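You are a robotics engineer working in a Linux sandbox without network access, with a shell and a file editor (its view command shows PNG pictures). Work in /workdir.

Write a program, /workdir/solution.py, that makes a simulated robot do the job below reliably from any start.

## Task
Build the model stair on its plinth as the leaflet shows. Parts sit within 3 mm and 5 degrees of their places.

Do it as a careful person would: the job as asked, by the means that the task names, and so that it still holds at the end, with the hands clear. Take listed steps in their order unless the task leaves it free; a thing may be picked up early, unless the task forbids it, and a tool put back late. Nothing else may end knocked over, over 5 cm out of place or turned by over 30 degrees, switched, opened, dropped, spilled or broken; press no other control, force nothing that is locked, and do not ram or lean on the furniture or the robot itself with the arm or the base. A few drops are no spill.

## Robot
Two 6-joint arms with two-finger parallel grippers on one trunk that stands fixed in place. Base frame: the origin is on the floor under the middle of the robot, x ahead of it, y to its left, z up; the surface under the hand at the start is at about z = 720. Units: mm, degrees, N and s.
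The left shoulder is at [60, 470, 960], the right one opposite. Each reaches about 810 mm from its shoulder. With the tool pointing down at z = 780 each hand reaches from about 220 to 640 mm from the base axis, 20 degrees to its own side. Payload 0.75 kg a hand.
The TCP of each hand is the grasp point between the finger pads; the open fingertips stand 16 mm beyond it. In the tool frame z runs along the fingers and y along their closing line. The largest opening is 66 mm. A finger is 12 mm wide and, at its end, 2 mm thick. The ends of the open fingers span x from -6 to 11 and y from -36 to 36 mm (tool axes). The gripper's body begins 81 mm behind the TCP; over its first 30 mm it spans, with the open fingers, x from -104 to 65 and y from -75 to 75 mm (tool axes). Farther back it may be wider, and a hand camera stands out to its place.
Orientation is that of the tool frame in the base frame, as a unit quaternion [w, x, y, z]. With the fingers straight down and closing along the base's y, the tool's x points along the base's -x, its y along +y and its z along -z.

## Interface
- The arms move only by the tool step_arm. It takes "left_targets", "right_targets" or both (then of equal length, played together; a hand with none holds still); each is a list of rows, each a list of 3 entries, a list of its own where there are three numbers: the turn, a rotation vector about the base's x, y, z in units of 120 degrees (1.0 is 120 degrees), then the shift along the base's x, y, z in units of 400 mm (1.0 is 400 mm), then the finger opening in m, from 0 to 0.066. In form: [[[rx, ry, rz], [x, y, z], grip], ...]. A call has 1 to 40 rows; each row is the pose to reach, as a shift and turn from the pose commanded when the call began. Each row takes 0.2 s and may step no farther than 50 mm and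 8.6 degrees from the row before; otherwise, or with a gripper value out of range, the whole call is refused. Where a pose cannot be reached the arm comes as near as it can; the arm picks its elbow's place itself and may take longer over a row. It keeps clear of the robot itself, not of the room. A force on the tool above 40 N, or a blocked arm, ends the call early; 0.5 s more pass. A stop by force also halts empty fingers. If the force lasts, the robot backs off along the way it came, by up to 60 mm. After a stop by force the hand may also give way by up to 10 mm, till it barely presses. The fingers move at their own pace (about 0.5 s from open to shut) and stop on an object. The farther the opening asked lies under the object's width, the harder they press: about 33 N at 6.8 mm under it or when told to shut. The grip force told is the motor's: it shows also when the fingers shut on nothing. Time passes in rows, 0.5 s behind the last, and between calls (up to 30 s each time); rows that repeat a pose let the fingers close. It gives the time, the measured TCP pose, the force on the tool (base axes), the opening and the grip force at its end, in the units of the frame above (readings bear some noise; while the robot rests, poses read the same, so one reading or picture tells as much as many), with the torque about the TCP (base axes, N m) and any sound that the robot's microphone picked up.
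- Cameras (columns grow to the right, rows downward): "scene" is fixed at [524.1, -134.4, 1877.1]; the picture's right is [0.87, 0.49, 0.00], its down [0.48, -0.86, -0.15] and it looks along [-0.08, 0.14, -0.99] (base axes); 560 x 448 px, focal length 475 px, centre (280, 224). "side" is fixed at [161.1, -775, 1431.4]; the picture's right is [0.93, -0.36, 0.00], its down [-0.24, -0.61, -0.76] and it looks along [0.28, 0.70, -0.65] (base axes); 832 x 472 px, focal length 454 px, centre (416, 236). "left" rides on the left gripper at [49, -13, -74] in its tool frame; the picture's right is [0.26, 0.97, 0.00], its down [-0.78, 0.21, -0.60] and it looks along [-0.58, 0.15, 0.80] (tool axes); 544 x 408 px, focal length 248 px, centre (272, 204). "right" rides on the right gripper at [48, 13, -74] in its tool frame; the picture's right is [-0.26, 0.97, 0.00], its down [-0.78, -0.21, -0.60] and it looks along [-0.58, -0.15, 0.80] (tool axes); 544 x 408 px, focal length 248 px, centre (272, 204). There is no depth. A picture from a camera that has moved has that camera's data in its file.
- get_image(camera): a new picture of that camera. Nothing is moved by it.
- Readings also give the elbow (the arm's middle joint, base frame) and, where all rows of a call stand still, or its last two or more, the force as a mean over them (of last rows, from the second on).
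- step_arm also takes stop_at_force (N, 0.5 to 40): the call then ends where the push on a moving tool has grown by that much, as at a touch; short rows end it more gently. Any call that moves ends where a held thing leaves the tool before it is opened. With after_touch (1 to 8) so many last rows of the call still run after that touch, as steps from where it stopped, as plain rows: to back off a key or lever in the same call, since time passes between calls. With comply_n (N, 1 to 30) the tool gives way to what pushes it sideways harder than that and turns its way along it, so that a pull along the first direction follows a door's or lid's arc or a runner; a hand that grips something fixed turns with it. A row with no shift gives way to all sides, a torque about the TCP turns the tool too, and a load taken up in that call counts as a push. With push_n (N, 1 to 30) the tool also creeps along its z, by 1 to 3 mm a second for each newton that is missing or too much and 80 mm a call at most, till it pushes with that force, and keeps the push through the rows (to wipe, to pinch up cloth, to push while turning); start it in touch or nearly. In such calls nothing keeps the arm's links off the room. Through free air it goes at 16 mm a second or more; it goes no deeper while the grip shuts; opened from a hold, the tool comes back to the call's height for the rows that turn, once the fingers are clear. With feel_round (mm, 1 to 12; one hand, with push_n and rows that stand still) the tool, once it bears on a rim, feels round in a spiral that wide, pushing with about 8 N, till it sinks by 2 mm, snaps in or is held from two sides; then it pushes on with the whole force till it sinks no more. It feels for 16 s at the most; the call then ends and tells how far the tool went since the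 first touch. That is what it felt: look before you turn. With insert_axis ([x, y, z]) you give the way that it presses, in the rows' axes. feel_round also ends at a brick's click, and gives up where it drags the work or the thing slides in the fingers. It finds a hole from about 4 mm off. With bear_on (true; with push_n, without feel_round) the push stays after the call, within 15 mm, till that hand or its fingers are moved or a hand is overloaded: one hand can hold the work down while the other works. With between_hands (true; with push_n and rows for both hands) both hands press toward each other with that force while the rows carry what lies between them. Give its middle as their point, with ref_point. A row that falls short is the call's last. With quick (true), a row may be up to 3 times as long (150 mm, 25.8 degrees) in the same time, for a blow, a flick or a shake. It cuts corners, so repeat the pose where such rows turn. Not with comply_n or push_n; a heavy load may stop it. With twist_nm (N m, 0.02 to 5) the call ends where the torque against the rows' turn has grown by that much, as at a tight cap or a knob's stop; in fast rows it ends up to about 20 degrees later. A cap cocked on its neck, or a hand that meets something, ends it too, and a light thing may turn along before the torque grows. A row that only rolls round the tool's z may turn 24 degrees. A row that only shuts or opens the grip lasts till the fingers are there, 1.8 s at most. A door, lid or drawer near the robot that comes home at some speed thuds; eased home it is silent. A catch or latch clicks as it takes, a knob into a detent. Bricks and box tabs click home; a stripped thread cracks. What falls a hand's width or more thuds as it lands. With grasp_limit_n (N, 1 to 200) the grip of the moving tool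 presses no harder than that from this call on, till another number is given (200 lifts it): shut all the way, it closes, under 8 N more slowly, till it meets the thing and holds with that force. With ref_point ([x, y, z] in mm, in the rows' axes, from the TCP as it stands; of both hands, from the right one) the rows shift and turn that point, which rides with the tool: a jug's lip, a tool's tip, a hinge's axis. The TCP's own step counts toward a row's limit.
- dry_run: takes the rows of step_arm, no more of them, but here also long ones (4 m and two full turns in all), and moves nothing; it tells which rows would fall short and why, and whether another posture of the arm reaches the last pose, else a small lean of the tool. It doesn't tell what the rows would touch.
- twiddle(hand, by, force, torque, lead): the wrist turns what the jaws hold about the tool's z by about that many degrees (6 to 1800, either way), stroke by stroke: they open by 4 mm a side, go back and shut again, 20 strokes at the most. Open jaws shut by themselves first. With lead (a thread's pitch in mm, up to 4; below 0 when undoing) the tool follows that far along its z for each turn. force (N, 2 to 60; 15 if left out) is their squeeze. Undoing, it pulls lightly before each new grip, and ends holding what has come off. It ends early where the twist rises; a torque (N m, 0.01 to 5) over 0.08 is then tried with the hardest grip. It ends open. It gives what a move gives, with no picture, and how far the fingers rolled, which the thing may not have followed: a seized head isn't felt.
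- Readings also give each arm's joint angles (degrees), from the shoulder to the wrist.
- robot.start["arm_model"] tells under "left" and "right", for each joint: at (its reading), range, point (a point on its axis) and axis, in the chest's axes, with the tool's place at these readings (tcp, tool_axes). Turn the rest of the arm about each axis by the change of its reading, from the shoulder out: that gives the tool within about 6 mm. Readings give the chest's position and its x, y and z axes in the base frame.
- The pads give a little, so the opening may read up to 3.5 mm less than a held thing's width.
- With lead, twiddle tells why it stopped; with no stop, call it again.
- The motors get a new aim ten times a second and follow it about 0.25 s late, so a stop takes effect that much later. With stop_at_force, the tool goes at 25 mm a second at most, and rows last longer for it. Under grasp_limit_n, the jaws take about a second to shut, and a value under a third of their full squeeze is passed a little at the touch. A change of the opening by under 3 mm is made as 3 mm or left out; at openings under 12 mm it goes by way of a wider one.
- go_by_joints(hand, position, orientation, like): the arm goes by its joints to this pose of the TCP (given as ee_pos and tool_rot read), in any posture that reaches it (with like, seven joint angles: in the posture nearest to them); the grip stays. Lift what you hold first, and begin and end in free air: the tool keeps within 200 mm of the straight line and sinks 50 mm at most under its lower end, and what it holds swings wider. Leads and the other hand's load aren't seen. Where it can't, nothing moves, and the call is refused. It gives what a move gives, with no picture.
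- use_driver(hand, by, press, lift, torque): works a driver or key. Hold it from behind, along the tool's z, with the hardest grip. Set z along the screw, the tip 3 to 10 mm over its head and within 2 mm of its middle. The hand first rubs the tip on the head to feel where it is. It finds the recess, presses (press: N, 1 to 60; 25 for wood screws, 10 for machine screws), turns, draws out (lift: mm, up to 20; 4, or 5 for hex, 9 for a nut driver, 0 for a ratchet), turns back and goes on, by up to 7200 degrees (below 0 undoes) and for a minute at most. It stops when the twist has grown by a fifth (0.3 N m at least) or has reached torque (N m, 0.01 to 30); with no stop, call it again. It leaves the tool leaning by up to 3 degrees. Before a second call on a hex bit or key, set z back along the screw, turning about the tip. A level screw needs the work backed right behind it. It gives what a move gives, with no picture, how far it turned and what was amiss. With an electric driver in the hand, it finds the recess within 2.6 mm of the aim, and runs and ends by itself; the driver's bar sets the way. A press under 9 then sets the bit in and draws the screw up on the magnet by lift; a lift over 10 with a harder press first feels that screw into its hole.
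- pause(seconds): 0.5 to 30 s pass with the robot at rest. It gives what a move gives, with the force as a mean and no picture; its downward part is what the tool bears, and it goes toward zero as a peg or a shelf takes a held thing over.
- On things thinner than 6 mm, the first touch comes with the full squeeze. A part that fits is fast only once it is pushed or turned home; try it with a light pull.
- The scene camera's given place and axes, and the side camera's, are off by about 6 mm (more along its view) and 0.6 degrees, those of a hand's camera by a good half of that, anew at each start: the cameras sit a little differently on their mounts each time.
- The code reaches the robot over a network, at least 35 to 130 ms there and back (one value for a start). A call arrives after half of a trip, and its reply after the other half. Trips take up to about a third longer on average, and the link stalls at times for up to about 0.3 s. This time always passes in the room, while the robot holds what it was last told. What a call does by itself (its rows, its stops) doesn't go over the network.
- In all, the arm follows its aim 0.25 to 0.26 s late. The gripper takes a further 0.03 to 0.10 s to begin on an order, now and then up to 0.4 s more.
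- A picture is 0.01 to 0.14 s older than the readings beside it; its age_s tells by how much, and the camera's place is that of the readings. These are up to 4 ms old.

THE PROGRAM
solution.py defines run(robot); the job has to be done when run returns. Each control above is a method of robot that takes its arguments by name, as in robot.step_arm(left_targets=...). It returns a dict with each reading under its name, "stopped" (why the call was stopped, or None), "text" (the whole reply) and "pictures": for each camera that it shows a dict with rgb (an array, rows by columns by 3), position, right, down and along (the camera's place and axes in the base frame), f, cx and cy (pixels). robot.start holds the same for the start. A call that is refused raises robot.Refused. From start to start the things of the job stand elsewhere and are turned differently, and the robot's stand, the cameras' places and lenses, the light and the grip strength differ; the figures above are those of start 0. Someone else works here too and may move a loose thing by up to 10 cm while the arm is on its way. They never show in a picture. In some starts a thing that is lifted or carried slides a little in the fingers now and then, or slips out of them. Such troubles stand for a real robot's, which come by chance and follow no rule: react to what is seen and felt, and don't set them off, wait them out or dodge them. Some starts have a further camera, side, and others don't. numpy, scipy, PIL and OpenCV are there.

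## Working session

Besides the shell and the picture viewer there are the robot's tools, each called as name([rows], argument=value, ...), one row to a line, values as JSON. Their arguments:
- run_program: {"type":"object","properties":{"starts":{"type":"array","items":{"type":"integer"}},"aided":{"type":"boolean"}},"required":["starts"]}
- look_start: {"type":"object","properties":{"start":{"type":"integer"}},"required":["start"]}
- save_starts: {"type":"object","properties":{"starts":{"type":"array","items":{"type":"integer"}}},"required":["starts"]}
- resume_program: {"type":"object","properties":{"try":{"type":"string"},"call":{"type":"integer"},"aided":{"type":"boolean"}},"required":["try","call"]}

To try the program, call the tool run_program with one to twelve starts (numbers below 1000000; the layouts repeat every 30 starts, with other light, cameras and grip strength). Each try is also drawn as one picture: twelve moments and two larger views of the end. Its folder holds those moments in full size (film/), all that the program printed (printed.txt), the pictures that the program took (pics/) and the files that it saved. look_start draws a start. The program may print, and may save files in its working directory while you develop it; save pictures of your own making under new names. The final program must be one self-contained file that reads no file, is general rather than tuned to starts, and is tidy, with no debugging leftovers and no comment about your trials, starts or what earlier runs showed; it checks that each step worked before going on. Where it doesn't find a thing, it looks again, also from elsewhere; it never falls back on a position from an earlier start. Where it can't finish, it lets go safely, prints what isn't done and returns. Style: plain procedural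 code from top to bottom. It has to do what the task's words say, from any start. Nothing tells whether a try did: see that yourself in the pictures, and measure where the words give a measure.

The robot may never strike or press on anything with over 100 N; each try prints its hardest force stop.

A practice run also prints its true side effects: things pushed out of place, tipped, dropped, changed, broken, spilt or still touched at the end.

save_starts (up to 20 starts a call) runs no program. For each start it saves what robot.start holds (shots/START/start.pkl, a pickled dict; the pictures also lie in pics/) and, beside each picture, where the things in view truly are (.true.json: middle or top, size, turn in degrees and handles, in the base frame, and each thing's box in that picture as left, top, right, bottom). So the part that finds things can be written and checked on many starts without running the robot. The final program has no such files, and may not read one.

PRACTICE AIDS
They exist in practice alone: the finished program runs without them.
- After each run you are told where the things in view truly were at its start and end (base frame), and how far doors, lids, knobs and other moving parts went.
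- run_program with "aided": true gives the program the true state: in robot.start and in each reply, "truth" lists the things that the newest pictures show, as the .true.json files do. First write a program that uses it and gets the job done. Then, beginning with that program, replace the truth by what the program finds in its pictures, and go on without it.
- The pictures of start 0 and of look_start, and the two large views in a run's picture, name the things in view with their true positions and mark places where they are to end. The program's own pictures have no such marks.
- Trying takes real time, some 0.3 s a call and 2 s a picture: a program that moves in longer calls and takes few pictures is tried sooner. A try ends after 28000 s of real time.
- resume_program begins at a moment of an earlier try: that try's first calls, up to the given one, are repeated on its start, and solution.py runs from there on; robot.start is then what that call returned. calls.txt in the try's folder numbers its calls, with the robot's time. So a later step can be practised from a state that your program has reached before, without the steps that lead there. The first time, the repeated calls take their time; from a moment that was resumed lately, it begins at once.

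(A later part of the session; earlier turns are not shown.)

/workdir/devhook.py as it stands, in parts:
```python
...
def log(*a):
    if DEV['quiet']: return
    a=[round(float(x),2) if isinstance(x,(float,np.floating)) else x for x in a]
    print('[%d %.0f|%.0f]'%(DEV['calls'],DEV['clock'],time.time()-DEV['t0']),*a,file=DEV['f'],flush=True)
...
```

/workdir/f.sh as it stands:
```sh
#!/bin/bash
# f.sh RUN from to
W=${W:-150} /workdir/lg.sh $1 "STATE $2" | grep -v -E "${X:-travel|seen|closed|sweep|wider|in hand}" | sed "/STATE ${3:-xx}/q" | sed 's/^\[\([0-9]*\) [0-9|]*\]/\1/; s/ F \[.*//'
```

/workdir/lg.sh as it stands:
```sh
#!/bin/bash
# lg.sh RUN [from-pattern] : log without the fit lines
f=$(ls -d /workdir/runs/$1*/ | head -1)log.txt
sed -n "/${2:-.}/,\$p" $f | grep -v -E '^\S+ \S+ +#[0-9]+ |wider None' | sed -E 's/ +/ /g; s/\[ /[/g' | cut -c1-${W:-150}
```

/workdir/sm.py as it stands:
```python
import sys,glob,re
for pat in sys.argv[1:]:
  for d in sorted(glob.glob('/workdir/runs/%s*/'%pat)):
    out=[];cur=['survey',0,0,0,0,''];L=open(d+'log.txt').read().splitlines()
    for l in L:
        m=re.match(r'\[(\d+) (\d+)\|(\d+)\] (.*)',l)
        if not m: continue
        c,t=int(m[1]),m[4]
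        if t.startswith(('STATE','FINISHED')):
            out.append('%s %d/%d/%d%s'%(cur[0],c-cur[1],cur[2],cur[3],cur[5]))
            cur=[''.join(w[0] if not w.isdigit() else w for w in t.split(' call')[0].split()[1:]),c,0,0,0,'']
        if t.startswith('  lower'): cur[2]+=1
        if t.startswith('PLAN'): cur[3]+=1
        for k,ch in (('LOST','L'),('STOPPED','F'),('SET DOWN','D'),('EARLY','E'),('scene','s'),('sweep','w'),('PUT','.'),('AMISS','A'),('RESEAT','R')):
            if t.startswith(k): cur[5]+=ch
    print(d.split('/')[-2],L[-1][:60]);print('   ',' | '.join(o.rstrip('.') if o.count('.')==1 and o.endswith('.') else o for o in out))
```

View /workdir/tmp/a.png

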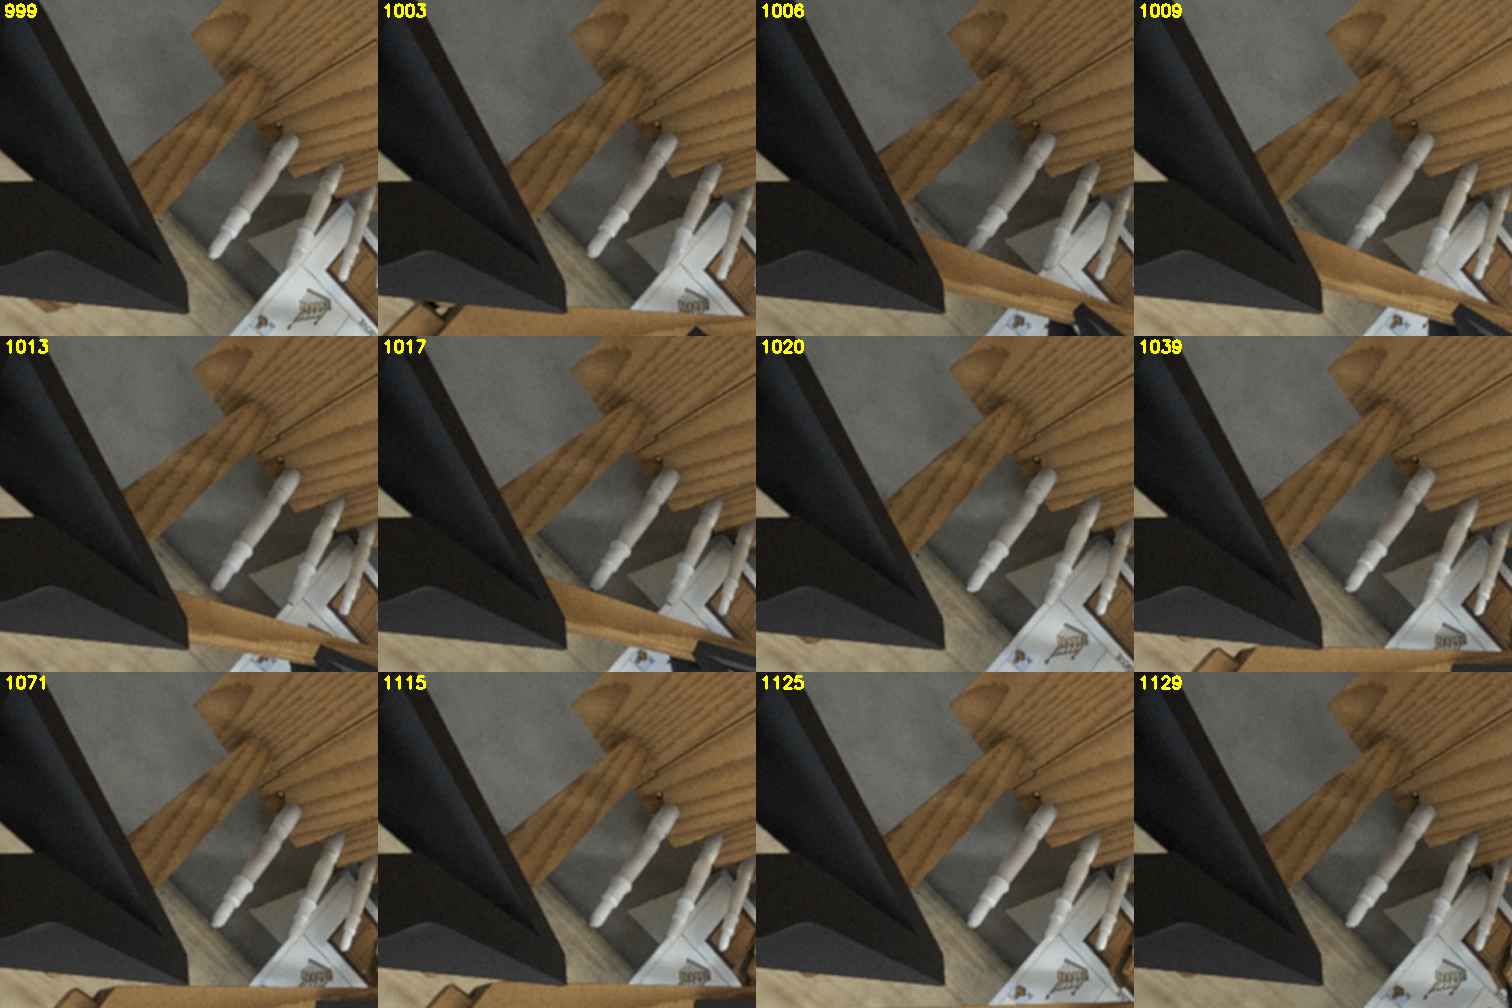

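```bash
cd /workdir; grep -E '^\[(937|941|944|947) ' runs/055_start164/log.txt | cut -c1-200; ls *.py tmp/*.py | tr '\n' ' '; cat show.py 2>/dev/null | head -30
```

```text
[937 1910|1863]    wider None 0.67 0.67 [ 0.35  0.01 -0.09  0.   -0.03  0.03]
[937 1910|1863]    #598 left None n 225 q 0.67 x [ 0.26  0.02 -0.05  0.   -0.01  0.02] sd [0.24 0.28 0.35 0.08 0.08 0.08]
[937 1910|1864]    wider None 0.56 0.57 [-0.22  0.08  0.13 -0.05 -0.08  0.03]
[937 1910|1864]    #599 right None n 770 q 0.56 x [-0.12  0.09  0.03 -0.03 -0.02  0.01] sd [0.13 0.11 0.22 0.06 0.09 0.05]
[937 1910|1865]    wider handrail 0.62 0.64 [-0.24  2.05 -1.77  0.11 -0.76  0.43]
[937 1910|1865]    #600 left handrail n 369 q 0.63 x [-0.13  0.02  0.06 -0.   -0.16  0.08] sd [0.09 0.5  0.47 0.14 0.31 0.22]
[937 1910|1865]    #601 right handrail n 282 q 0.6 x [ 0.12 -0.06 -0.28  0.05 -0.18  0.16] sd [0.36 0.31 0.21 0.07 0.31 0.22]
[937 1910|1865]   at 0.62 [-0.95 -1.74 57.5  -0.21 -0.68  0.22]
[941 1916|1869]    #602 left handrail n 368 q 0.63 x [-0.09  0.02  0.04  0.03 -0.2   0.06] sd [0.11 0.59 0.57 0.58 0.33 0.25]
[941 1916|1869]    #603 right handrail n 222 q 0.53 x [ 0.25  0.18 -0.13  0.    0.11 -0.03] sd [0.48 0.41 0.29 0.11 0.36 0.27]
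[941 1916|1869]   lower 0 42.35 0 h 38.09 off [-0.62  0.13 37.34  0.43  0.18 -0.11] F [-10.0, 3.5, -3.0]
[944 1918|1872]    wider handrail 0.58 0.58 [-0.27  0.21 -0.44  8.4  -0.13  0.32]
[944 1918|1872]    #604 left handrail n 365 q 0.67 x [-0.39  0.08  0.26  8.46 -0.28  0.34] sd [0.22 3.69 2.03 1.1  0.53 0.32]
[944 1918|1872]    #605 right handrail n 194 q 0.52 x [ 0.32  1.05  0.18  0.01  0.15 -0.05] sd [0.51 1.81 0.99 0.18 0.51 0.3 ]
[944 1918|1872]   lower 0 30.09 0 h 36.83 off [-1.06  2.38 21.    8.72  0.19  0.32] F [19.8, -8.3, -2.5]
[947 1925|1877]    wider handrail 0.6 0.6 [-0.18 -3.39 -0.3   8.9  -0.67 -0.55]
[947 1925|1877]    #606 left handrail n 379 q 0.66 x [-0.18 -0.56 -1.46  7.38 -0.75 -0.22] sd [0.21 4.04 2.29 0.99 0.53 0.32]
[947 1925|1877]    #607 right handrail n 167 q 0.52 x [ 0.25  2.1  -0.62  1.74  0.15 -0.38] sd [0.59 2.66 1.35 0.2  0.52 0.32]
[947 1925|1877]   lower 1 28.83 0 h 36.87 off [-0.86  5.2  19.9   9.34  0.11 -0.47] F [-1.6, 1.5, -4.5]
ba.py build.py dev.py devhook.py geo.py mont.py olddev.py plot.py sh.py shw.py sm.py solution.py tmp/atstat.py tmp/aud.py tmp/aud2.py tmp/ba3.py tmp/bp.py tmp/crop.py tmp/crop2.py tmp/e.py tmp/e3.py tmp/e4.py tmp/e5.py tmp/e6.py tmp/e7.py tmp/e8.py tmp/e9.py tmp/e_a.py tmp/e_b.py tmp/e_c.py tmp/ed.py tmp/ends.py tmp/exp1.py tmp/exp2.py tmp/exp3.py tmp/exp4.py tmp/exp5.py tmp/exp6.py tmp/exp7.py tmp/fg.py tmp/fg2.py tmp/final_a.py tmp/fine.py tmp/fitsag.py tmp/ik1.py tmp/ik2.py tmp/j1.py tmp/j2.py tmp/j3.py tmp/j4.py tmp/j5.py tmp/lag.py tmp/lay.py tmp/leaf.py tmp/lean.py tmp/mont2.py tmp/off.py tmp/offstat.py tmp/own.py tmp/paper.py tmp/per.py tmp/per2.py tmp/pl.py tmp/pl2.py tmp/posts.py tmp/putstat.py tmp/q1.py tmp/r1.py tmp/seq.py tmp/stir.py tmp/surv.py tmp/surv2.py tmp/surv3.py tmp/surv4.py tmp/t.py tmp/t2.py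 tmp/t3.py tmp/t4.py tmp/t_125.py tmp/t_151.py tmp/t_151b.py tmp/t_c.py tmp/t_c2.py tmp/t_c3.py tmp/t_c4.py tmp/t_c5.py tmp/t_c6.py tmp/t_cap.py tmp/t_end.py tmp/t_fall.py tmp/t_lean.py tmp/t_pick.py tmp/t_pick2.py tmp/t_pk.py tmp/t_pk2.py tmp/t_place.py tmp/t_rail.py tmp/t_rail2.py tmp/t_rail3.py tmp/t_rail4.py tmp/t_rail5.py tmp/t_rake.py tmp/t_rest.py tmp/t_route.py tmp/t_slide.py tmp/t_slide2.py tmp/t_slide3.py tmp/t_v.py tmp/top.py tmp/tr.py tmp/tri.py tmp/unused.py tmp/unw.py vw.py xlib.py 
```

```bash
cd /workdir; cat sh.py; OMP_NUM_THREADS=1 python3 sh.py 055_start164 602 603 604 605 2>&1 | tail -3
```

```text
# usage: sh.py run [-r raw] [-z zoom on edges] [-c cols] n n n
from dev import *
a=sys.argv[1:];run=a.pop(0);raw='-r' in a;zoom='-z' in a;cols=3
if '-c' in a: i=a.index('-c');cols=int(a[i+1]);del a[i:i+2]
ims=[];W=1620//cols;H=W*3//4
for n in [int(x) for x in a if x[0]!='-']:
    d=load_shot(run,n);v=d['view'];x0,y0,w=0,0,v['extent'][0]
    if zoom:
        px=project(v,carry(d['M'],d['edges']['points']))[0];c=(px.min(0)+px.max(0))/2;w=min(540,max(120,np.ptp(px[:,0])*1.25,np.ptp(px[:,1])*1.6))
        x0,y0=np.clip(c-[w/2,w*3/8],0,v['extent']-[w,w*.75])
    s=W/w;im=overlay(v,[] if raw else [d['edges']],s,(x0,y0,x0+w,y0+w*.75),d['M']);im=cv2.resize(im,(W,H))
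    cv2.putText(im,'%d %s %s %.2f'%(n,d['who'],d['name'],d['q']),(4,14),0,.5,(255,255,0),1);ims.append(im)
mont(ims,cols,'/workdir/tmp/a.png')
```

```bash
cd /workdir; OMP_NUM_THREADS=1 python3 sh.py 055_start164 -c 2 602 603 604 605 2>&1 | tail -3
```

```text
(no output)
```

View /workdir/tmp/a.png

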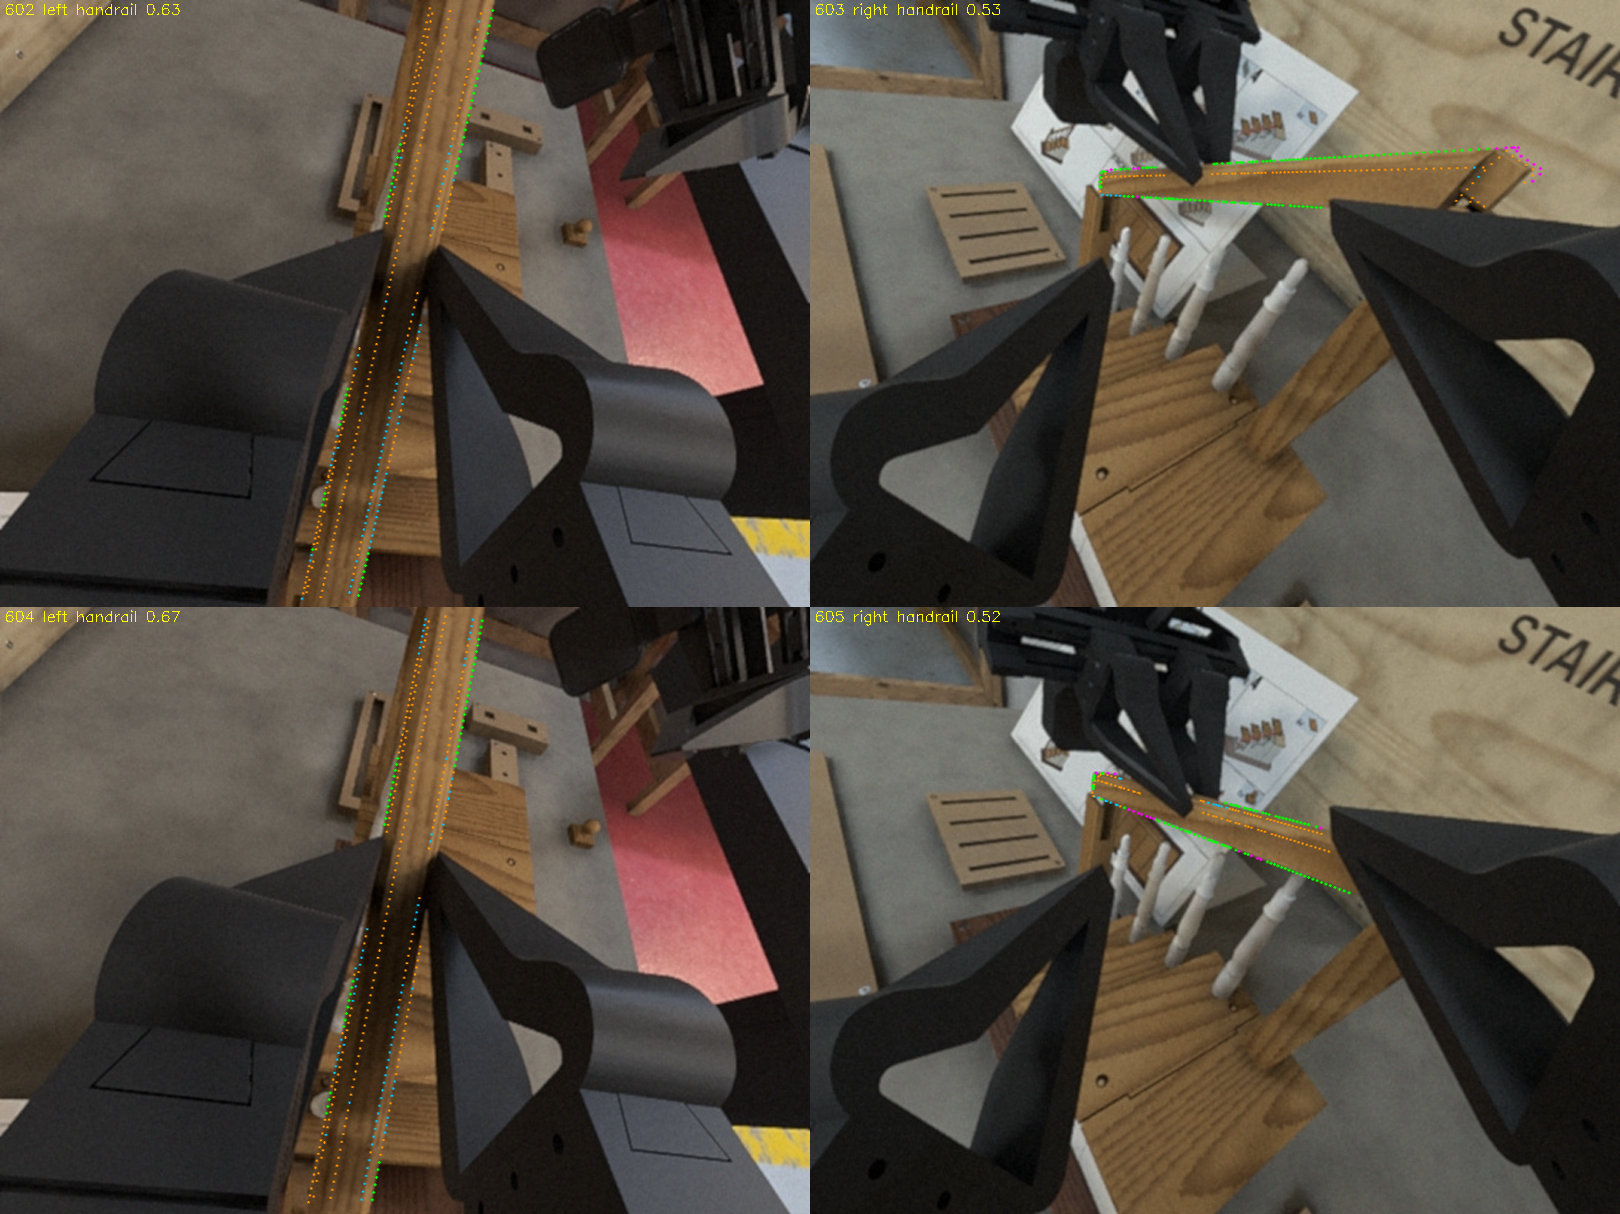

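```bash
cd /workdir; cat > tmp/tilt.py <<'E'
import re,glob,numpy as np,collections
rows=collections.defaultdict(list)
for f in sorted(glob.glob('runs/0[45][0-9]_*/log.txt')):
    part=None;L=open(f).read().split('\n')
    ev=[]
    for l in L:
        m=re.search(r'(?:PLAN|RESEAT) ([a-z]+ ?[a-z]*)',l)
        if m: part=m[1].strip()
        m=re.search(r'^\[(\d+).*lower (\d) (\S+) \S+ h (\S+) off \[([^\]]*)\]',l)
        if m: ev.append((part,int(m[1]),int(m[2]),float(m[4]),np.array(m[5].split(),float)))
    for i,(p,c,s,h,o) in enumerate(ev):
        t=np.hypot(o[3],o[4]); rows[p].append(t)
        if t>4 and p and 'string' not in p or t>7.5: print(f[5:-8],p,c,'stuck',s,'h',h,o,' next:',[(e[1],e[3],round(np.hypot(*e[4][3:5]),1)) for e in ev[i+1:i+3] if e[0]==p])
for p,t in rows.items(): print(p,len(t),np.percentile(t,[50,90,99,100]).round(1))
E
python3 tmp/tilt.py | cut -c1-190 | tail -70
```

```text
040_start55 tread 549 stuck 0 h 15.4 [-0.98  1.35 10.58 -0.02 -6.54  0.29]  next: [(596, 11.82, np.float64(0.3)), (599, 6.98, np.float64(0.4))]
041_start44 riser 208 stuck 1 h 26.83 [ 0.09 -0.86 22.14  0.08 -6.66  0.19]  next: [(211, 18.7, np.float64(0.4)), (214, 10.82, np.float64(0.2))]
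041_start45 spindle 824 stuck 1 h 12.2 [ 0.22 -1.01 12.14 -3.86  2.5  -0.11]  next: [(827, 4.94, np.float64(0.4)), (830, 0.44, np.float64(0.8))]
049_start123 riser 229 stuck 0 h 31.73 [-1.85  0.59 22.71  1.01 12.65 -0.8 ]  next: [(239, 25.74, np.float64(0.1)), (242, 18.42, np.float64(0.4))]
049_start125 spindle 999 stuck 0 h 39.3 [ 4.79 -0.22 39.17 -3.52 -5.41  0.18]  next: [(1009, 6.13, np.float64(0.7)), (1012, 2.62, np.float64(0.3))]
049_start125 spindle 1077 stuck 0 h 28.0 [  7.33  -7.93  27.33 -12.75  -7.72   2.42]  next: [(1087, 48.1, np.float64(1.4)), (1169, 15.13, np.float64(0.2))]
049_start144 spindle 1230 stuck 0 h 42.23 [ 7.83 -2.13 42.12 -0.93 -5.68  0.1 ]  next: [(1233, 37.17, np.float64(4.7)), (1236, 15.09, np.float64(1.5))]
049_start144 spindle 1233 stuck 0 h 37.17 [ 2.64 -5.04 37.1  -0.61 -4.68 -2.19]  next: [(1236, 15.09, np.float64(1.5)), (1239, -18.74, np.float64(2.7))]
049_start148 spindle 1125 stuck 0 h -9.86 [-17.98   0.4   -9.93  -0.8    4.89  -1.56]  next: []
049_start148 spindle 1680 stuck 0 h 10.62 [  9.73  -9.06   8.79 -15.86 -18.96   0.39]  next: [(1684, 5.08, np.float64(0.5)), (1687, -6.24, np.float64(0.7))]
055_start161 riser 172 stuck 0 h 29.35 [-0.27 -0.87 25.75 -0.13 -5.14 -0.28]  next: [(182, 30.45, np.float64(0.6)), (192, 30.02, np.float64(0.4))]
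055_start164 riser 269 stuck 1 h 29.82 [ 6.26 -0.08 22.86 -0.75 -9.82  0.21]  next: [(328, 23.81, np.float64(0.4)), (331, 16.71, np.float64(0.4))]
055_start164 handrail 944 stuck 0 h 36.83 [-1.06  2.38 21.    8.72  0.19  0.32]  next: [(947, 36.87, np.float64(9.3)), (951, 36.81, np.float64(6.4))]
055_start164 handrail 947 stuck 1 h 36.87 [-0.86  5.2  19.9   9.34  0.11 -0.47]  next: [(951, 36.81, np.float64(6.4)), (955, 34.72, np.float64(7.4))]
055_start164 handrail 951 stuck 2 h 36.81 [-0.99  2.45 25.26  6.44  0.   -0.03]  next: [(955, 34.72, np.float64(7.4)), (965, 40.12, np.float64(0.2))]
055_start164 handrail 955 stuck 3 h 34.72 [ 0.78  2.79 21.43  7.38  0.39 -0.14]  next: [(965, 40.12, np.float64(0.2)), (968, 34.0, np.float64(1.1))]
plain string 149 [0.2 0.6 5.4 5.7]
bored string 141 [0.3 5.6 5.9 5.9]
riser 961 [ 0.3  0.6  1.1 12.7]
tread 803 [0.2 0.5 0.8 6.5]
short post 161 [0.2 0.4 1.  1.5]
tall post 180 [0.2 0.6 1.2 1.6]
spindle 729 [ 0.3  0.6  3.6 24.7]
handrail 365 [0.3 0.8 4.1 9.3]
lower cap 73 [0.3 0.6 0.9 1. ]
upper cap 113 [0.4 0.7 1.1 1.4]
```

```bash
cd /workdir; cat > tmp/putseq.py <<'E'
import re,glob,numpy as np,collections
n=collections.Counter()
for f in sorted(glob.glob('runs/0[45][0-9]_*/log.txt')):
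    seq=[];out=[]
    for l in open(f):
        m=re.search(r'^\[(\d+).*PUT ([a-z]+(?: [a-z]+| \d(?= ))?) (\S+) \[([^\]]*)\]',l)
        if m:
            if seq and seq[-1][1]!=m[2]: out.append(seq);seq=[]
            seq.append((int(m[1]),m[2],float(m[3]),np.array(m[4].split(),float)))
        elif re.search('PLAN|RESEAT|STATE|AMISS',l) and seq: out.append(seq);seq=[]
    for s in out:
        n[s[0][1].split()[0],len(s)]+=1
        if len(s)>1 and any(e[2]>0.45 for e in s[:-1]) and s[0][1] in('handrail','short post','tall post'): print(f[5:-8],s[0][0],s[0][1],' | '.join('%.2f %s'%(e[2],np.round(e[3],1).tolist()) for e in s))
print(sorted(n.items()))
E
python3 tmp/putseq.py | cut -c1-250
cat > tmp/lat.py <<'E'
import re,glob,numpy as np,collections
rows=collections.defaultdict(list)
for f in sorted(glob.glob('runs/0[45][0-9]_*/log.txt')):
    part=None
    for l in open(f):
        m=re.search(r'(?:PLAN|RESEAT) ([a-z]+ ?[a-z]*)',l)
        if m: part=m[1].strip()
        m=re.search(r'^\[(\d+).*lower (\d) (\S+) \S+ h (\S+) off \[([^\]]*)\]',l)
        if m:
            o=np.array(m[5].split(),float);rows[part].append(o[:2])
            if np.hypot(*o[:2])>5 and part!='tread' and 'start164' not in f: print(f[5:-8],part,m[1],m[2],m[4],o)
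for p,t in rows.items(): print(p,len(t),np.percentile(np.hypot(*np.array(t).T),[50,90,99,100]).round(1))
E
python3 tmp/lat.py | tail -60
```

```text
040_start27 829 handrail 0.69 [0.2, -0.6, 0.3, 0.0, 3.2, -2.5] | 0.60 [0.0, 0.2, 0.1, 0.1, -0.1, 0.2]
049_start148 1704 tall post 0.00 [0.0, 0.0, 0.0, 0.0, 0.0, 0.0] | 0.65 [8.3, -5.5, 0.1, 6.0, 3.3, 1.1] | 0.58 [7.2, -7.1, 1.1, 3.0, 3.7, 1.3]
055_start164 1110 handrail 0.59 [-1.3, -1.4, -1.0, -4.7, -2.5, 4.6] | 0.50 [-0.1, -0.6, -1.8, -4.6, 0.1, 0.2] | 0.56 [-1.7, 0.1, 0.3, 0.2, 0.9, 0.9]
055_start164 1168 short post 0.59 [3.2, -0.8, -0.7, 0.2, 0.8, 3.9] | 0.59 [-0.2, 0.2, -0.9, 0.1, -0.2, 0.1]
055_start164 1179 handrail 0.00 [0.0, -0.0, -0.0, 0.0, 0.0, 0.0] | 0.51 [-9.7, -0.5, -0.1, -1.0, 1.2, 4.8] | 0.06 [0.0, -0.0, -0.0, 0.0, 0.0, 0.0]
[(('bored', 1), 51), (('bored', 2), 3), (('bored', 3), 2), (('handrail', 1), 46), (('handrail', 2), 1), (('handrail', 3), 2), (('lower', 1), 43), (('lower', 2), 3), (('plain', 1), 51), (('plain', 2), 4), (('riser', 1), 197), (('riser', 3), 1), (('sho
040_start55 bored string 175 0 22.02 [ 3.82  3.35 15.97 -3.94 -0.09 -0.75]
049_start125 spindle 1077 0 28.0 [  7.33  -7.93  27.33 -12.75  -7.72   2.42]
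049_start144 tall post 863 0 16.06 [ 3.96  3.55 16.06  0.9  -0.32 -0.09]
049_start144 spindle 1210 0 50.51 [ 4.95 -2.44 50.51 -0.21 -0.89 -0.23]
049_start144 spindle 1230 0 42.23 [ 7.83 -2.13 42.12 -0.93 -5.68  0.1 ]
049_start144 spindle 1233 0 37.17 [ 2.64 -5.04 37.1  -0.61 -4.68 -2.19]
049_start144 spindle 1236 0 15.09 [-10.44  -3.72  15.08   0.05   1.46   0.1 ]
049_start144 spindle 1239 0 -18.74 [-11.75   7.46 -18.76   1.17   2.47   0.84]
049_start148 spindle 1125 0 -9.86 [-17.98   0.4   -9.93  -0.8    4.89  -1.56]
049_start148 spindle 1359 0 12.49 [-9.88 -5.15 12.46 -1.93  2.41 -1.28]
049_start148 spindle 1362 0 -1.39 [-12.57  -3.09  -1.42  -1.04   3.21  -1.25]
049_start148 spindle 1680 0 10.62 [  9.73  -9.06   8.79 -15.86 -18.96   0.39]
049_start148 spindle 1684 0 5.08 [-1.368e+01  1.688e+01  5.070e+00  5.100e-01 -1.000e-02  1.260e+00]
049_start148 spindle 1687 0 -6.24 [-15.43  18.89  -6.24   0.45   0.47   1.34]
plain string 149 [0.5 1.  2.1 2.9]
bored string 141 [0.5 1.5 3.5 5.1]
riser 961 [0.8 1.9 3.6 6.3]
tread 803 [ 1.1  2.8  5.6 13.5]
short post 161 [0.5 1.6 3.6 4.4]
tall post 180 [0.6 1.3 3.7 5.3]
spindle 729 [ 0.8  1.9 11.  24.4]
handrail 365 [ 0.9  2.5 16.9 18.3]
lower cap 73 [0.8 1.9 3.1 3.2]
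upper cap 113 [1.  2.3 3.6 4.3]
```

```bash
cd /workdir; python3 - <<'E'
import re,glob,numpy as np,collections
N=0
for f in sorted(glob.glob('runs/0[45][0-9]_*/log.txt')):
    part=None
    for l in open(f):
        m=re.search(r'(?:PLAN|RESEAT) ([a-z]+ ?[a-z]*)',l)
        if m: part=m[1].strip()
        m=re.search(r'^\[(\d+).*\]   at (\S+) \[([^\]]*)\]',l)
        if m:
            o=np.array(m[3].split(),float);N+=1
            if np.linalg.norm(o[3:])>7: print(f[5:-8],part,m[1],m[2],o)
print(N)
E
grep -l 'splay \[5.53' runs/055*/log.txt; python3 sm.py 055 | tail -30 | cut -c1-260
```

```text
040_start52 handrail 853 0.55 [10.13 -3.27 71.94 -0.56 -4.75 -7.82]
049_start125 spindle 992 0.51 [ 6.53 -4.71 43.34 -6.93 -8.27 -0.09]
049_start125 spindle 1002 0.73 [ 6.39 -1.9  20.71 -6.59 -8.91  0.11]
049_start125 spindle 1047 0.48 [ 8.520e+00 -8.420e+00  4.497e+01 -6.100e+00 -4.080e+00  4.000e-02]
049_start125 spindle 1070 0.5 [ 11.77 -15.88  62.15  -6.63  -5.08   0.12]
049_start125 spindle 1080 0.45 [ 10.15 -13.05  39.22  -9.74  -5.75   1.67]
049_start125 spindle 1083 0.47 [ 12.52 -12.74  40.05  -8.93  -5.91   2.09]
049_start144 spindle 1029 0.52 [-2.51 -6.69 44.65 -5.44  4.55 -0.06]
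049_start144 tread 1087 0.68 [ -1.69   5.31   4.52 -11.37  -0.08  -0.78]
049_start148 spindle 1294 0.66 [ 0.55 11.56 51.58 11.41 -4.86  0.27]
049_start148 spindle 1670 0.42 [ 10.47  -7.89  48.69  -8.18 -11.27  -0.05]
049_start148 tall post 1721 0.7 [ 0.66 -0.66  2.01  4.85  5.22  0.56]
049_start148 tread 2592 0.65 [  1.52   6.83   4.39 -10.9   -1.08  -6.12]
055_start168 riser 258 0.81 [-2.37 -0.71 -4.56 -1.11 11.97 -0.36]
055_start172 spindle 676 0.67 [ 7.41 -0.53 46.4  -0.87 -7.93  0.18]
2333
runs/055_start168/log.txt
055_start161 [1021 1847|1931] FINISHED []
    survey 25/0/0 | ps 34/2/2 | bs 40/3/2 | r1 45/5/2 | r2 77/9/2 | r3 49/7/2 | r4 66/5/3 | t1 59/4/3 | t2 61/4/3 | t3 127/22/3 | t4 53/2/3 | sp 35/2/2 | tp 36/3/2 | s1 55/6/2 | s2 43/5/2 | s3 37/3/2 | s4 37/3/2 | h 66/6/3 | lc 36/1/2 | uc 40/2/2
055_start162 [958 1793|1764] FINISHED []
    survey 27/0/0 | ps 32/1/2 | bs 69/2/4 | r1 54/6/2 | r2 41/5/2 | r3 42/4/2 | r4 59/4/3 | t1 35/2/2 | t2 36/2/2 | t3 54/2/3 | t4 53/2/3 | sp 56/3/3 | tp 40/3/2 | s1 58/3/3 | s2 45/4/2 | s3 68/8/2 | s4 53/5/2 | h 53/7/2 | lc 49/3/2 | uc 34/1/2
055_start163 [933 1773|1780] FINISHED []
    survey 25/0/0 | ps 33/2/2 | bs 37/2/2 | r1 43/4/2 | r2 72/9/2 | r3 46/5/2 | r4 65/5/3 | t1 54/1/3 | t2 48/1/3 | t3 54/2/3 | t4 51/1/3 | sp 48/4/2 | tp 36/3/2 | s1 42/4/2 | s2 43/4/2 | s3 48/4/2 | s4 40/4/2 | h 67/6/3 | lc 38/2/2 | uc 43/2/2
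055_start164 [1293 2852|2504] FINISHED ['spindle 2', 'handrail', 'lower c
    survey 25/0/0 | ps 87/8/3 | bs 86/2/5 | r1 39/4/2 | r2 107/8/5AD... | r3 40/4/2 | r4 44/5/2 | t1 50/6/2 | t2 55/1/4LFs | t3 52/1/3 | t4 56/3/3 | sp 55/3/3 | tp 36/2/2 | s1 53/3/3 | s2 53/2/3 | s3 40/3/2 | s4 35/3/2 | h 208/34/4...A... | sp 62/4/2s..A...A..
055_start165 [929 1784|1786] FINISHED []
    survey 26/0/0 | ps 32/2/2 | bs 36/3/2 | r1 44/5/2 | r2 60/4/3 | r3 75/6/3 | r4 65/5/3 | t1 58/3/3 | t2 54/1/3 | t3 60/4/3 | t4 51/1/3 | sp 37/3/2 | tp 48/5/2 | s1 44/5/2 | s2 39/4/2 | s3 37/3/2 | s4 36/3/2 | h 53/6/2 | lc 35/1/2 | uc 39/2/2
055_start166 [1004 1836|1812] FINISHED []
    survey 25/0/0 | ps 33/2/2 | bs 33/2/2 | r1 40/4/2 | r2 39/3/2 | r3 65/5/3 | r4 63/5/3 | t1 57/4/3 | t2 90/12/3 | t3 100/15/3 | t4 55/3/3 | sp 58/4/3 | tp 36/3/2 | s1 71/7/2 | s2 36/3/2 | s3 39/3/2 | s4 40/4/2 | h 48/5/2 | lc 37/2/2 | uc 39/2/2
055_start167 [1045 2019|1921] FINISHED []
    survey 25/0/0 | ps 31/2/2 | bs 57/5/2 | r1 44/4/2 | r2 40/4/2 | r3 53/5/2 | r4 42/5/2 | t1 75/2/4 | t2 63/4/3 | t3 56/2/3 | t4 136/20/4.... | sp 58/3/3 | tp 38/3/2 | s1 51/6/2 | s2 43/4/2 | s3 43/4/2 | s4 38/3/2 | h 51/6/2 | lc 60/1/3.. | uc 41/2/2
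055_start168 [970 1804|1729] FINISHED []
    survey 25/0/0 | ps 47/4/2 | bs 48/1/3 | r1 38/4/2 | r2 43/5/2 | r3 75/5/2.AR.A..A.. | r4 41/4/2 | t1 35/1/2 | t2 34/1/2 | t3 66/6/3 | t4 62/5/3 | sp 58/3/3 | tp 41/4/2 | s1 61/4/3 | s2 58/4/3 | s3 40/4/2 | s4 36/3/2 | h 69/6/3 | lc 42/2/2 | uc 51/3/2
055_start169 [926 1832|1881] FINISHED []
    survey 25/0/0 | ps 29/1/2 | bs 51/3/3 | r1 40/4/2 | r2 44/5/2 | r3 39/4/2 | r4 39/4/2 | t1 74/3/4 | t2 61/1/4 | t3 52/1/3 | t4 31/1/2 | sp 55/3/3 | tp 38/3/2 | s1 38/3/2 | s2 40/3/2 | s3 41/4/2 | s4 38/4/2 | h 62/5/3 | lc 35/2/2 | uc 94/7/4
055_start170 [874 1689|1797] FINISHED []
    survey 24/0/0 | ps 33/2/2 | bs 35/2/2 | r1 43/5/2 | r2 39/4/2 | r3 47/6/2 | r4 44/5/2 | t1 67/6/3 | t2 54/2/3 | t3 56/4/3 | t4 63/5/3 | sp 53/3/3 | tp 37/3/2 | s1 41/4/2 | s2 36/3/2 | s3 39/4/2 | s4 36/3/2 | h 52/6/2 | lc 39/1/2 | uc 36/1/2
055_start171 [902 1743|1843] FINISHED []
    survey 26/0/0 | ps 34/2/2 | bs 49/2/3 | r1 40/4/2 | r2 41/4/2 | r3 40/4/2 | r4 36/3/2 | t1 37/2/2 | t2 84/7/4 | t3 54/2/3 | t4 63/6/3 | sp 57/3/3 | tp 39/3/2 | s1 64/6/2 | s2 37/3/2 | s3 47/4/2 | s4 37/3/2 | h 45/5/2 | lc 35/1/2 | uc 37/2/2
055_start172 [899 1672|1761] FINISHED []
    survey 26/0/0 | ps 48/4/2 | bs 38/3/2 | r1 48/6/2 | r2 41/4/2 | r3 39/4/2 | r4 62/5/3 | t1 39/2/2 | t2 36/2/2 | t3 35/1/2 | t4 63/6/3 | sp 55/3/3 | tp 36/3/2 | s1 59/6/3 | s2 35/3/2 | s3 39/4/2 | s4 41/4/2 | h 68/6/3 | lc 52/1/3 | uc 39/2/2
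```

```bash
cd /workdir; X="travel|wider|posts" ./f.sh 055_start168 "riser 3" "riser 4" | grep -v '#' | cut -c1-170; X="travel|posts" ./f.sh 055_start164 "riser 2" "riser 3" | grep -v '#' | grep -v 'wider None' | cut -c1-170;  X="travel|wider|posts" ./f.sh 055_start167 "tread 4" "short post" | grep -v '#' | cut -c1-170
```

```text
201 STATE riser 3 call 201
201 PLAN riser 3 0 0 0 left at [-14. -0. 7.] dir [0.3 0. -0.9] cl [0. -1. 0.]
212 seen riser 3 [0.2 -0.05 -0.03 0.17 -0.04 0.13]
213 closed 4.8 for 5.6 tool moved [-0.17 -0.62 0.09 0.14 -0.15 0. ]
215 in hand [0.23 -0.17 0.07 0.95 -0.01 -0.32] 4.8
215 PLAN riser 3 0.12 0 0 left at [-14. -0. 7.] dir [0.3 -0. -0.9] cl [-0. -1. 0.]
219 at 0.61 [-1.79 4.45 50.41 0.02 0.82 0.09]
222 at 0.67 [-0.91 1.37 38.85 0.27 0.29 0.34]
226 lower 0 21.26 0 h 27.22 off [1.19 0.17 27.14 -0.36 -0.12 0.14]
229 lower 0 17.72 0 h 15.05 off [-1.91 0.21 14.46 0.33 0.86 -0.04]
232 lower 0 4.55 0 h 7.28 off [-1.3 0.13 6.86 -0.03 0.61 -0.19]
235 lower 0 -2 0 h -0.44 off [-2.17 -0.24 -0.71 0.13 0.39 -0.31]
240 PUT riser 3 0.83 [0.02 0.65 -1.38 0.38 0.02 0.85]
242 splay [5.53 5.5 ]
242 AMISS riser 3
242 RESEAT riser 3 0.62 left at [0. 0. 7.] dir [0.5 0. -0.9] cl [0. -1. 0.]
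254 seen riser 3 [0.06 1.07 -0.07 0.16 0.07 0.57]
255 closed 4.8 for 5.6 tool moved [-1.69 -0.53 1.44 0.07 0.05 -0.03]
258 at 0.81 [-2.37 -0.71 -4.56 -1.11 11.97 -0.36]
261 at 0.73 [0.15 -0.54 6.96 -0.6 0.64 0.24]
265 lower 0 -2 0 h 1.77 off [-1.35 -0.14 1.74 0.16 0.05 -0.3 ]
270 PUT riser 3 0.9 [-0. 0.46 0.37 0.44 0.06 0.31]
270 AMISS plain string
270 PUT plain string 0 [0. 0. 0. 0. 0. 0.]
274 PUT plain string 0.89 [-0.1 0.05 0.47 -0.02 -0.14 -0.09]
274 AMISS bored string
274 PUT bored string 0 [0. 0. 0. 0. 0. 0.]
276 PUT bored string 0.89 [-0.22 -0.01 0.06 0.17 -0.09 0.06]
276 STATE riser 4 call 276
237 STATE riser 2 call 237
237 PLAN riser 2 0 0 0 left at [0. 0. 7.] dir [0.3 0. -0.9] cl [-0. 1. 0.]
246 seen riser 2 [-0.35 -0.07 -0.07 0. 0.19 -0.28]
247 closed 5.1 for 5.6 tool moved [0.02 0.07 0.1 0.11 -0.09 -0.23]
249 wider riser 2 0.62 0.61 [0.48 -0.29 -0.27 0.03 -2.75 -0.23]
249 in hand [0.37 -0.14 0.29 -0.02 -0.12 -0.3 ] 5.1
249 PLAN riser 2 0.12 0 0 left at [1. 0. 7.] dir [0.3 -0. -0.9] cl [0. 1. 0.]
253 wider riser 2 0.6 0.56 [0.75 0.14 0.17 0.06 -0.46 -0.2 ]
253 at 0.6 [0.48 3.68 50.74 0.29 -0.54 -0.02]
256 wider riser 2 0.57 0.59 [0.33 -0.04 1.09 0.16 -0.68 -0.19]
256 at 0.57 [0.7 -0.04 45.25 0.07 0.2 0.23]
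260 lower 0 23.52 0 h 29.74 off [2.85 0.91 29.59 -0.12 -0.22 -0.08]
263 lower 0 20.24 0 h 23.29 off [0.91 0.19 22.84 -0.21 -0.66 0.36]
266 lower 0 12.79 0 h 23.04 off [2.83 0.13 22.28 -0.24 -1.1 0.29]
269 wider riser 2 0.72 0.72 [1.35 0.29 -2.19 -0.27 -9.06 0.18]
269 lower 1 12.54 0 h 29.82 off [6.26 -0.08 22.86 -0.75 -9.82 0.21]
271 AMISS bored string
271 SET DOWN riser 2 (array([-203.35, -39.02, 15. ]), array([-0. , -0. , -102.14]))
277 PUT bored string 0 [0. 0. 0. 0. 0. 0.]
280 PUT bored string 0.79 [-0.04 0.21 0.43 0.06 0. 0.03]
282 inspect V1 riser 2 [0.64 0.64 0.63 0.63 0.63 0.51] [0. -0. -103.] [-202. -42. 14.] TRUE None
284 inspect V2 riser 2 [0.67 0.67 0.63 0.63 0.63 0.63] [-111. 138. -5.] [-200. -42. 14.] TRUE None
286 inspect V3 riser 2 [0.69 0.68 0.68 0.68 0.68 0.67] [138. 110. 4.] [-201. -42. 14.] TRUE None
286 PLAN riser 2 1.12 0 0 right at [-28. 0. -7.] dir [0. 0. 1.] cl [0. -1. 0.] -> left at [0. 0. 7.] dir [0.5 0. -0.9] cl [-0. -1. -0.]
295 seen riser 2 [0.36 -0.27 -0.04 0. 0.31 0.32]
296 closed 5.1 for 5.6 tool moved [0.26 0.42 0.8 0.26 -0. 0.05]
298 wider riser 2 0.58 0.63 [0.06 0.48 1.76 -1.07 0.42 0. ]
298 in hand [0.46 -0.02 0.74 -0. -0.06 -0.06] 5.1
298 PLAN riser 2 1.25 0 0 right at [-28. -0. -8.] dir [-0. 0. 1.] cl [0. -1. 0.] -> left at [-1. 0. 7.] dir [-0.5 0. -0.9] cl [0. 1. 0.]
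310 seen riser 2 [-0.71 -0.02 2.06 -0.41 0.34 1.56]
311 closed 5.1 for 5.6 tool moved [0.17 0.27 -0.06 0.01 -0.05 0.1 ]
314 in hand [0.09 0.02 0.21 0.88 0.19 -0.23] 5.1
314 PLAN riser 2 1.38 0 0 left at [-0. -0. 7.] dir [-0.5 0. -0.9] cl [0. 1. 0.]
321 at 0.72 [-1.38 1.97 53.08 0.36 1.12 0.06]
324 at 0.74 [-0.61 -0.9 40.25 -0.03 0.1 -0.11]
328 lower 0 22.28 0 h 23.81 off [-0.51 0.23 23.59 0.19 0.32 0. ]
331 lower 0 13.31 0 h 16.71 off [-0.01 -0.06 16.41 0.06 0.43 0.26]
334 lower 0 6.21 0 h 9.21 off [0.34 -0.01 9.13 0.03 0.12 0.33]
337 lower 0 -1.29 0 h 1.7 off [0.2 0.01 1.38 0.14 -0.47 0.16]
342 PUT riser 2 0.88 [-0.04 0.27 0.19 0.92 0.09 0.15]
344 splay [-0.08 0.1 ]
344 STATE riser 3 call 344
486 STATE tread 4 call 486
489 inspect V4 tread 4 [0.6 0.6 0.6 0.6 0.18 0.17] [1. -0. 0.] [-163. 141. 12.] TRUE None
489 PLAN tread 4 0 0 0 left at [56. 1. 2.] dir [0.6 0. -0.8] cl [0. 1. 0.]
501 seen tread 4 [0.5 0.1 -0.41 -0.8 -0.04 -0.11]
502 closed 49.4 for 50.1 tool moved [-0.85 -1.01 -1.2 -0.04 0.17 -0.02]
504 in hand [-1.87 -0.19 -0.44 0.65 -0.35 0.27] 49.4
504 PLAN tread 4 0.12 0 0 left at [55. 1. 0.] dir [0.6 0. -0.8] cl [-0. 1. 0.]
509 at 0.56 [0.57 11.52 39.78 -1.14 -2.78 -0.22]
512 at 0.5 [-1.54 5.38 15.5 0.04 0.07 0.1 ]
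516 lower 0 0 0 h 6.42 off [2.21 1.83 6.5 0.64 -0.08 0.37]
519 lower 0 0 0 h 7.63 off [0.13 0.75 7.76 0.58 0.01 0.43]
522 lower 0 0 0 h 12.66 off [0.27 0.6 12.68 0.3 0.07 -0.02]
525 lower 0 0 0 h 9.56 off [0.37 2.11 9.45 0.19 0.22 0.37]
528 lower 0 0 0 h 9.37 off [-0.04 0.74 9.29 0.04 0.12 0.3 ]
531 lower 0 0 0 h 8.1 off [1.82 1.47 7.91 0.3 0.35 0.22]
534 lower 0 0 0 h 10.16 off [0.06 1.24 10.1 0.03 -0.08 0.03]
537 lower 0 0 0 h 9.39 off [0.11 1.11 9.38 0.25 0.09 -0.03]
540 at 0.57 [-0.72 4.74 18.13 0.36 0.16 -0.23]
543 at 0.56 [-2.2 6.59 9.89 0.45 0.39 -0.26]
547 lower 0 0 0 h 11.21 off [0.36 1.33 11.03 0.33 -0.35 -0.02]
550 lower 0 0 0 h 6.85 off [1.12 2.27 6.77 0.37 0.23 0.05]
553 lower 0 0 0 h 11.98 off [-0.31 0.95 11.82 0.2 -0.28 0.02]
556 lower 0 0 0 h 12.96 off [1.29 -0.12 12.97 0.19 0.05 0.17]
559 lower 0 0 0 h 10.67 off [0.11 -1.32 10.47 0.16 -0.32 0.24]
562 lower 0 0 0 h 11.79 off [0.43 0.97 11.78 -0.02 -0. 0.01]
565 lower 0 0 0 h 16.42 off [1.05 0.7 16.17 -0.36 -0.23 0.04]
568 lower 0 0 0 h 10.74 off [-0.84 -0.05 10.64 -0.1 -0.1 0.05]
573 PUT tread 4 0.62 [-0.2 2.59 3.17 -12.15 -0.05 1.52]
576 PUT tread 4 0.62 [-1.25 2.83 3.19 -11.35 0.52 1.29]
578 PUT tread 4 0.78 [-0.59 2.58 3.68 -6.54 -0.23 1.33]
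580 PLAN tread 4 1.12 0 0 left at [-57. 1. -0.] dir [0.3 0. -0.9] cl [0. 1. 0.]
592 seen tread 4 [0.51 -0.06 -0.5 -4.78 -0.13 -0.33]
593 closed 49.2 for 50.1 tool moved [0.24 -0.22 1.07 -0.27 -0.1 0.02]
595 in hand [-0.37 -0.19 1.14 0.18 0.25 -0.7 ] 49.2
595 PLAN tread 4 1.25 0 0 left at [-58. 1. 0.] dir [0.3 0. -0.9] cl [0. 1. 0.]
599 at 0.68 [-2.75 13.08 36.93 -0.93 0.15 0.34]
602 at 0.65 [-1.08 5.73 22.77 0.23 -0. -0.05]
606 lower 0 0 0 h 9.5 off [0.1 0.84 9.39 0.15 0.2 0.22]
609 lower 0 0 0 h 12.52 off [0.89 1.23 12.39 0.15 -0.23 0.14]
612 lower 0 0 0 h 8.89 off [-0.26 -1.13 8.81 0.14 0.16 0.07]
615 lower 0 0 0 h 8.71 off [-0.26 -0.11 8.71 0.31 -0.1 -0.02]
620 PUT tread 4 0.73 [-0.1 0.1 -0.14 -0.21 -0.11 -0.16]
622 STATE short post call 622
```

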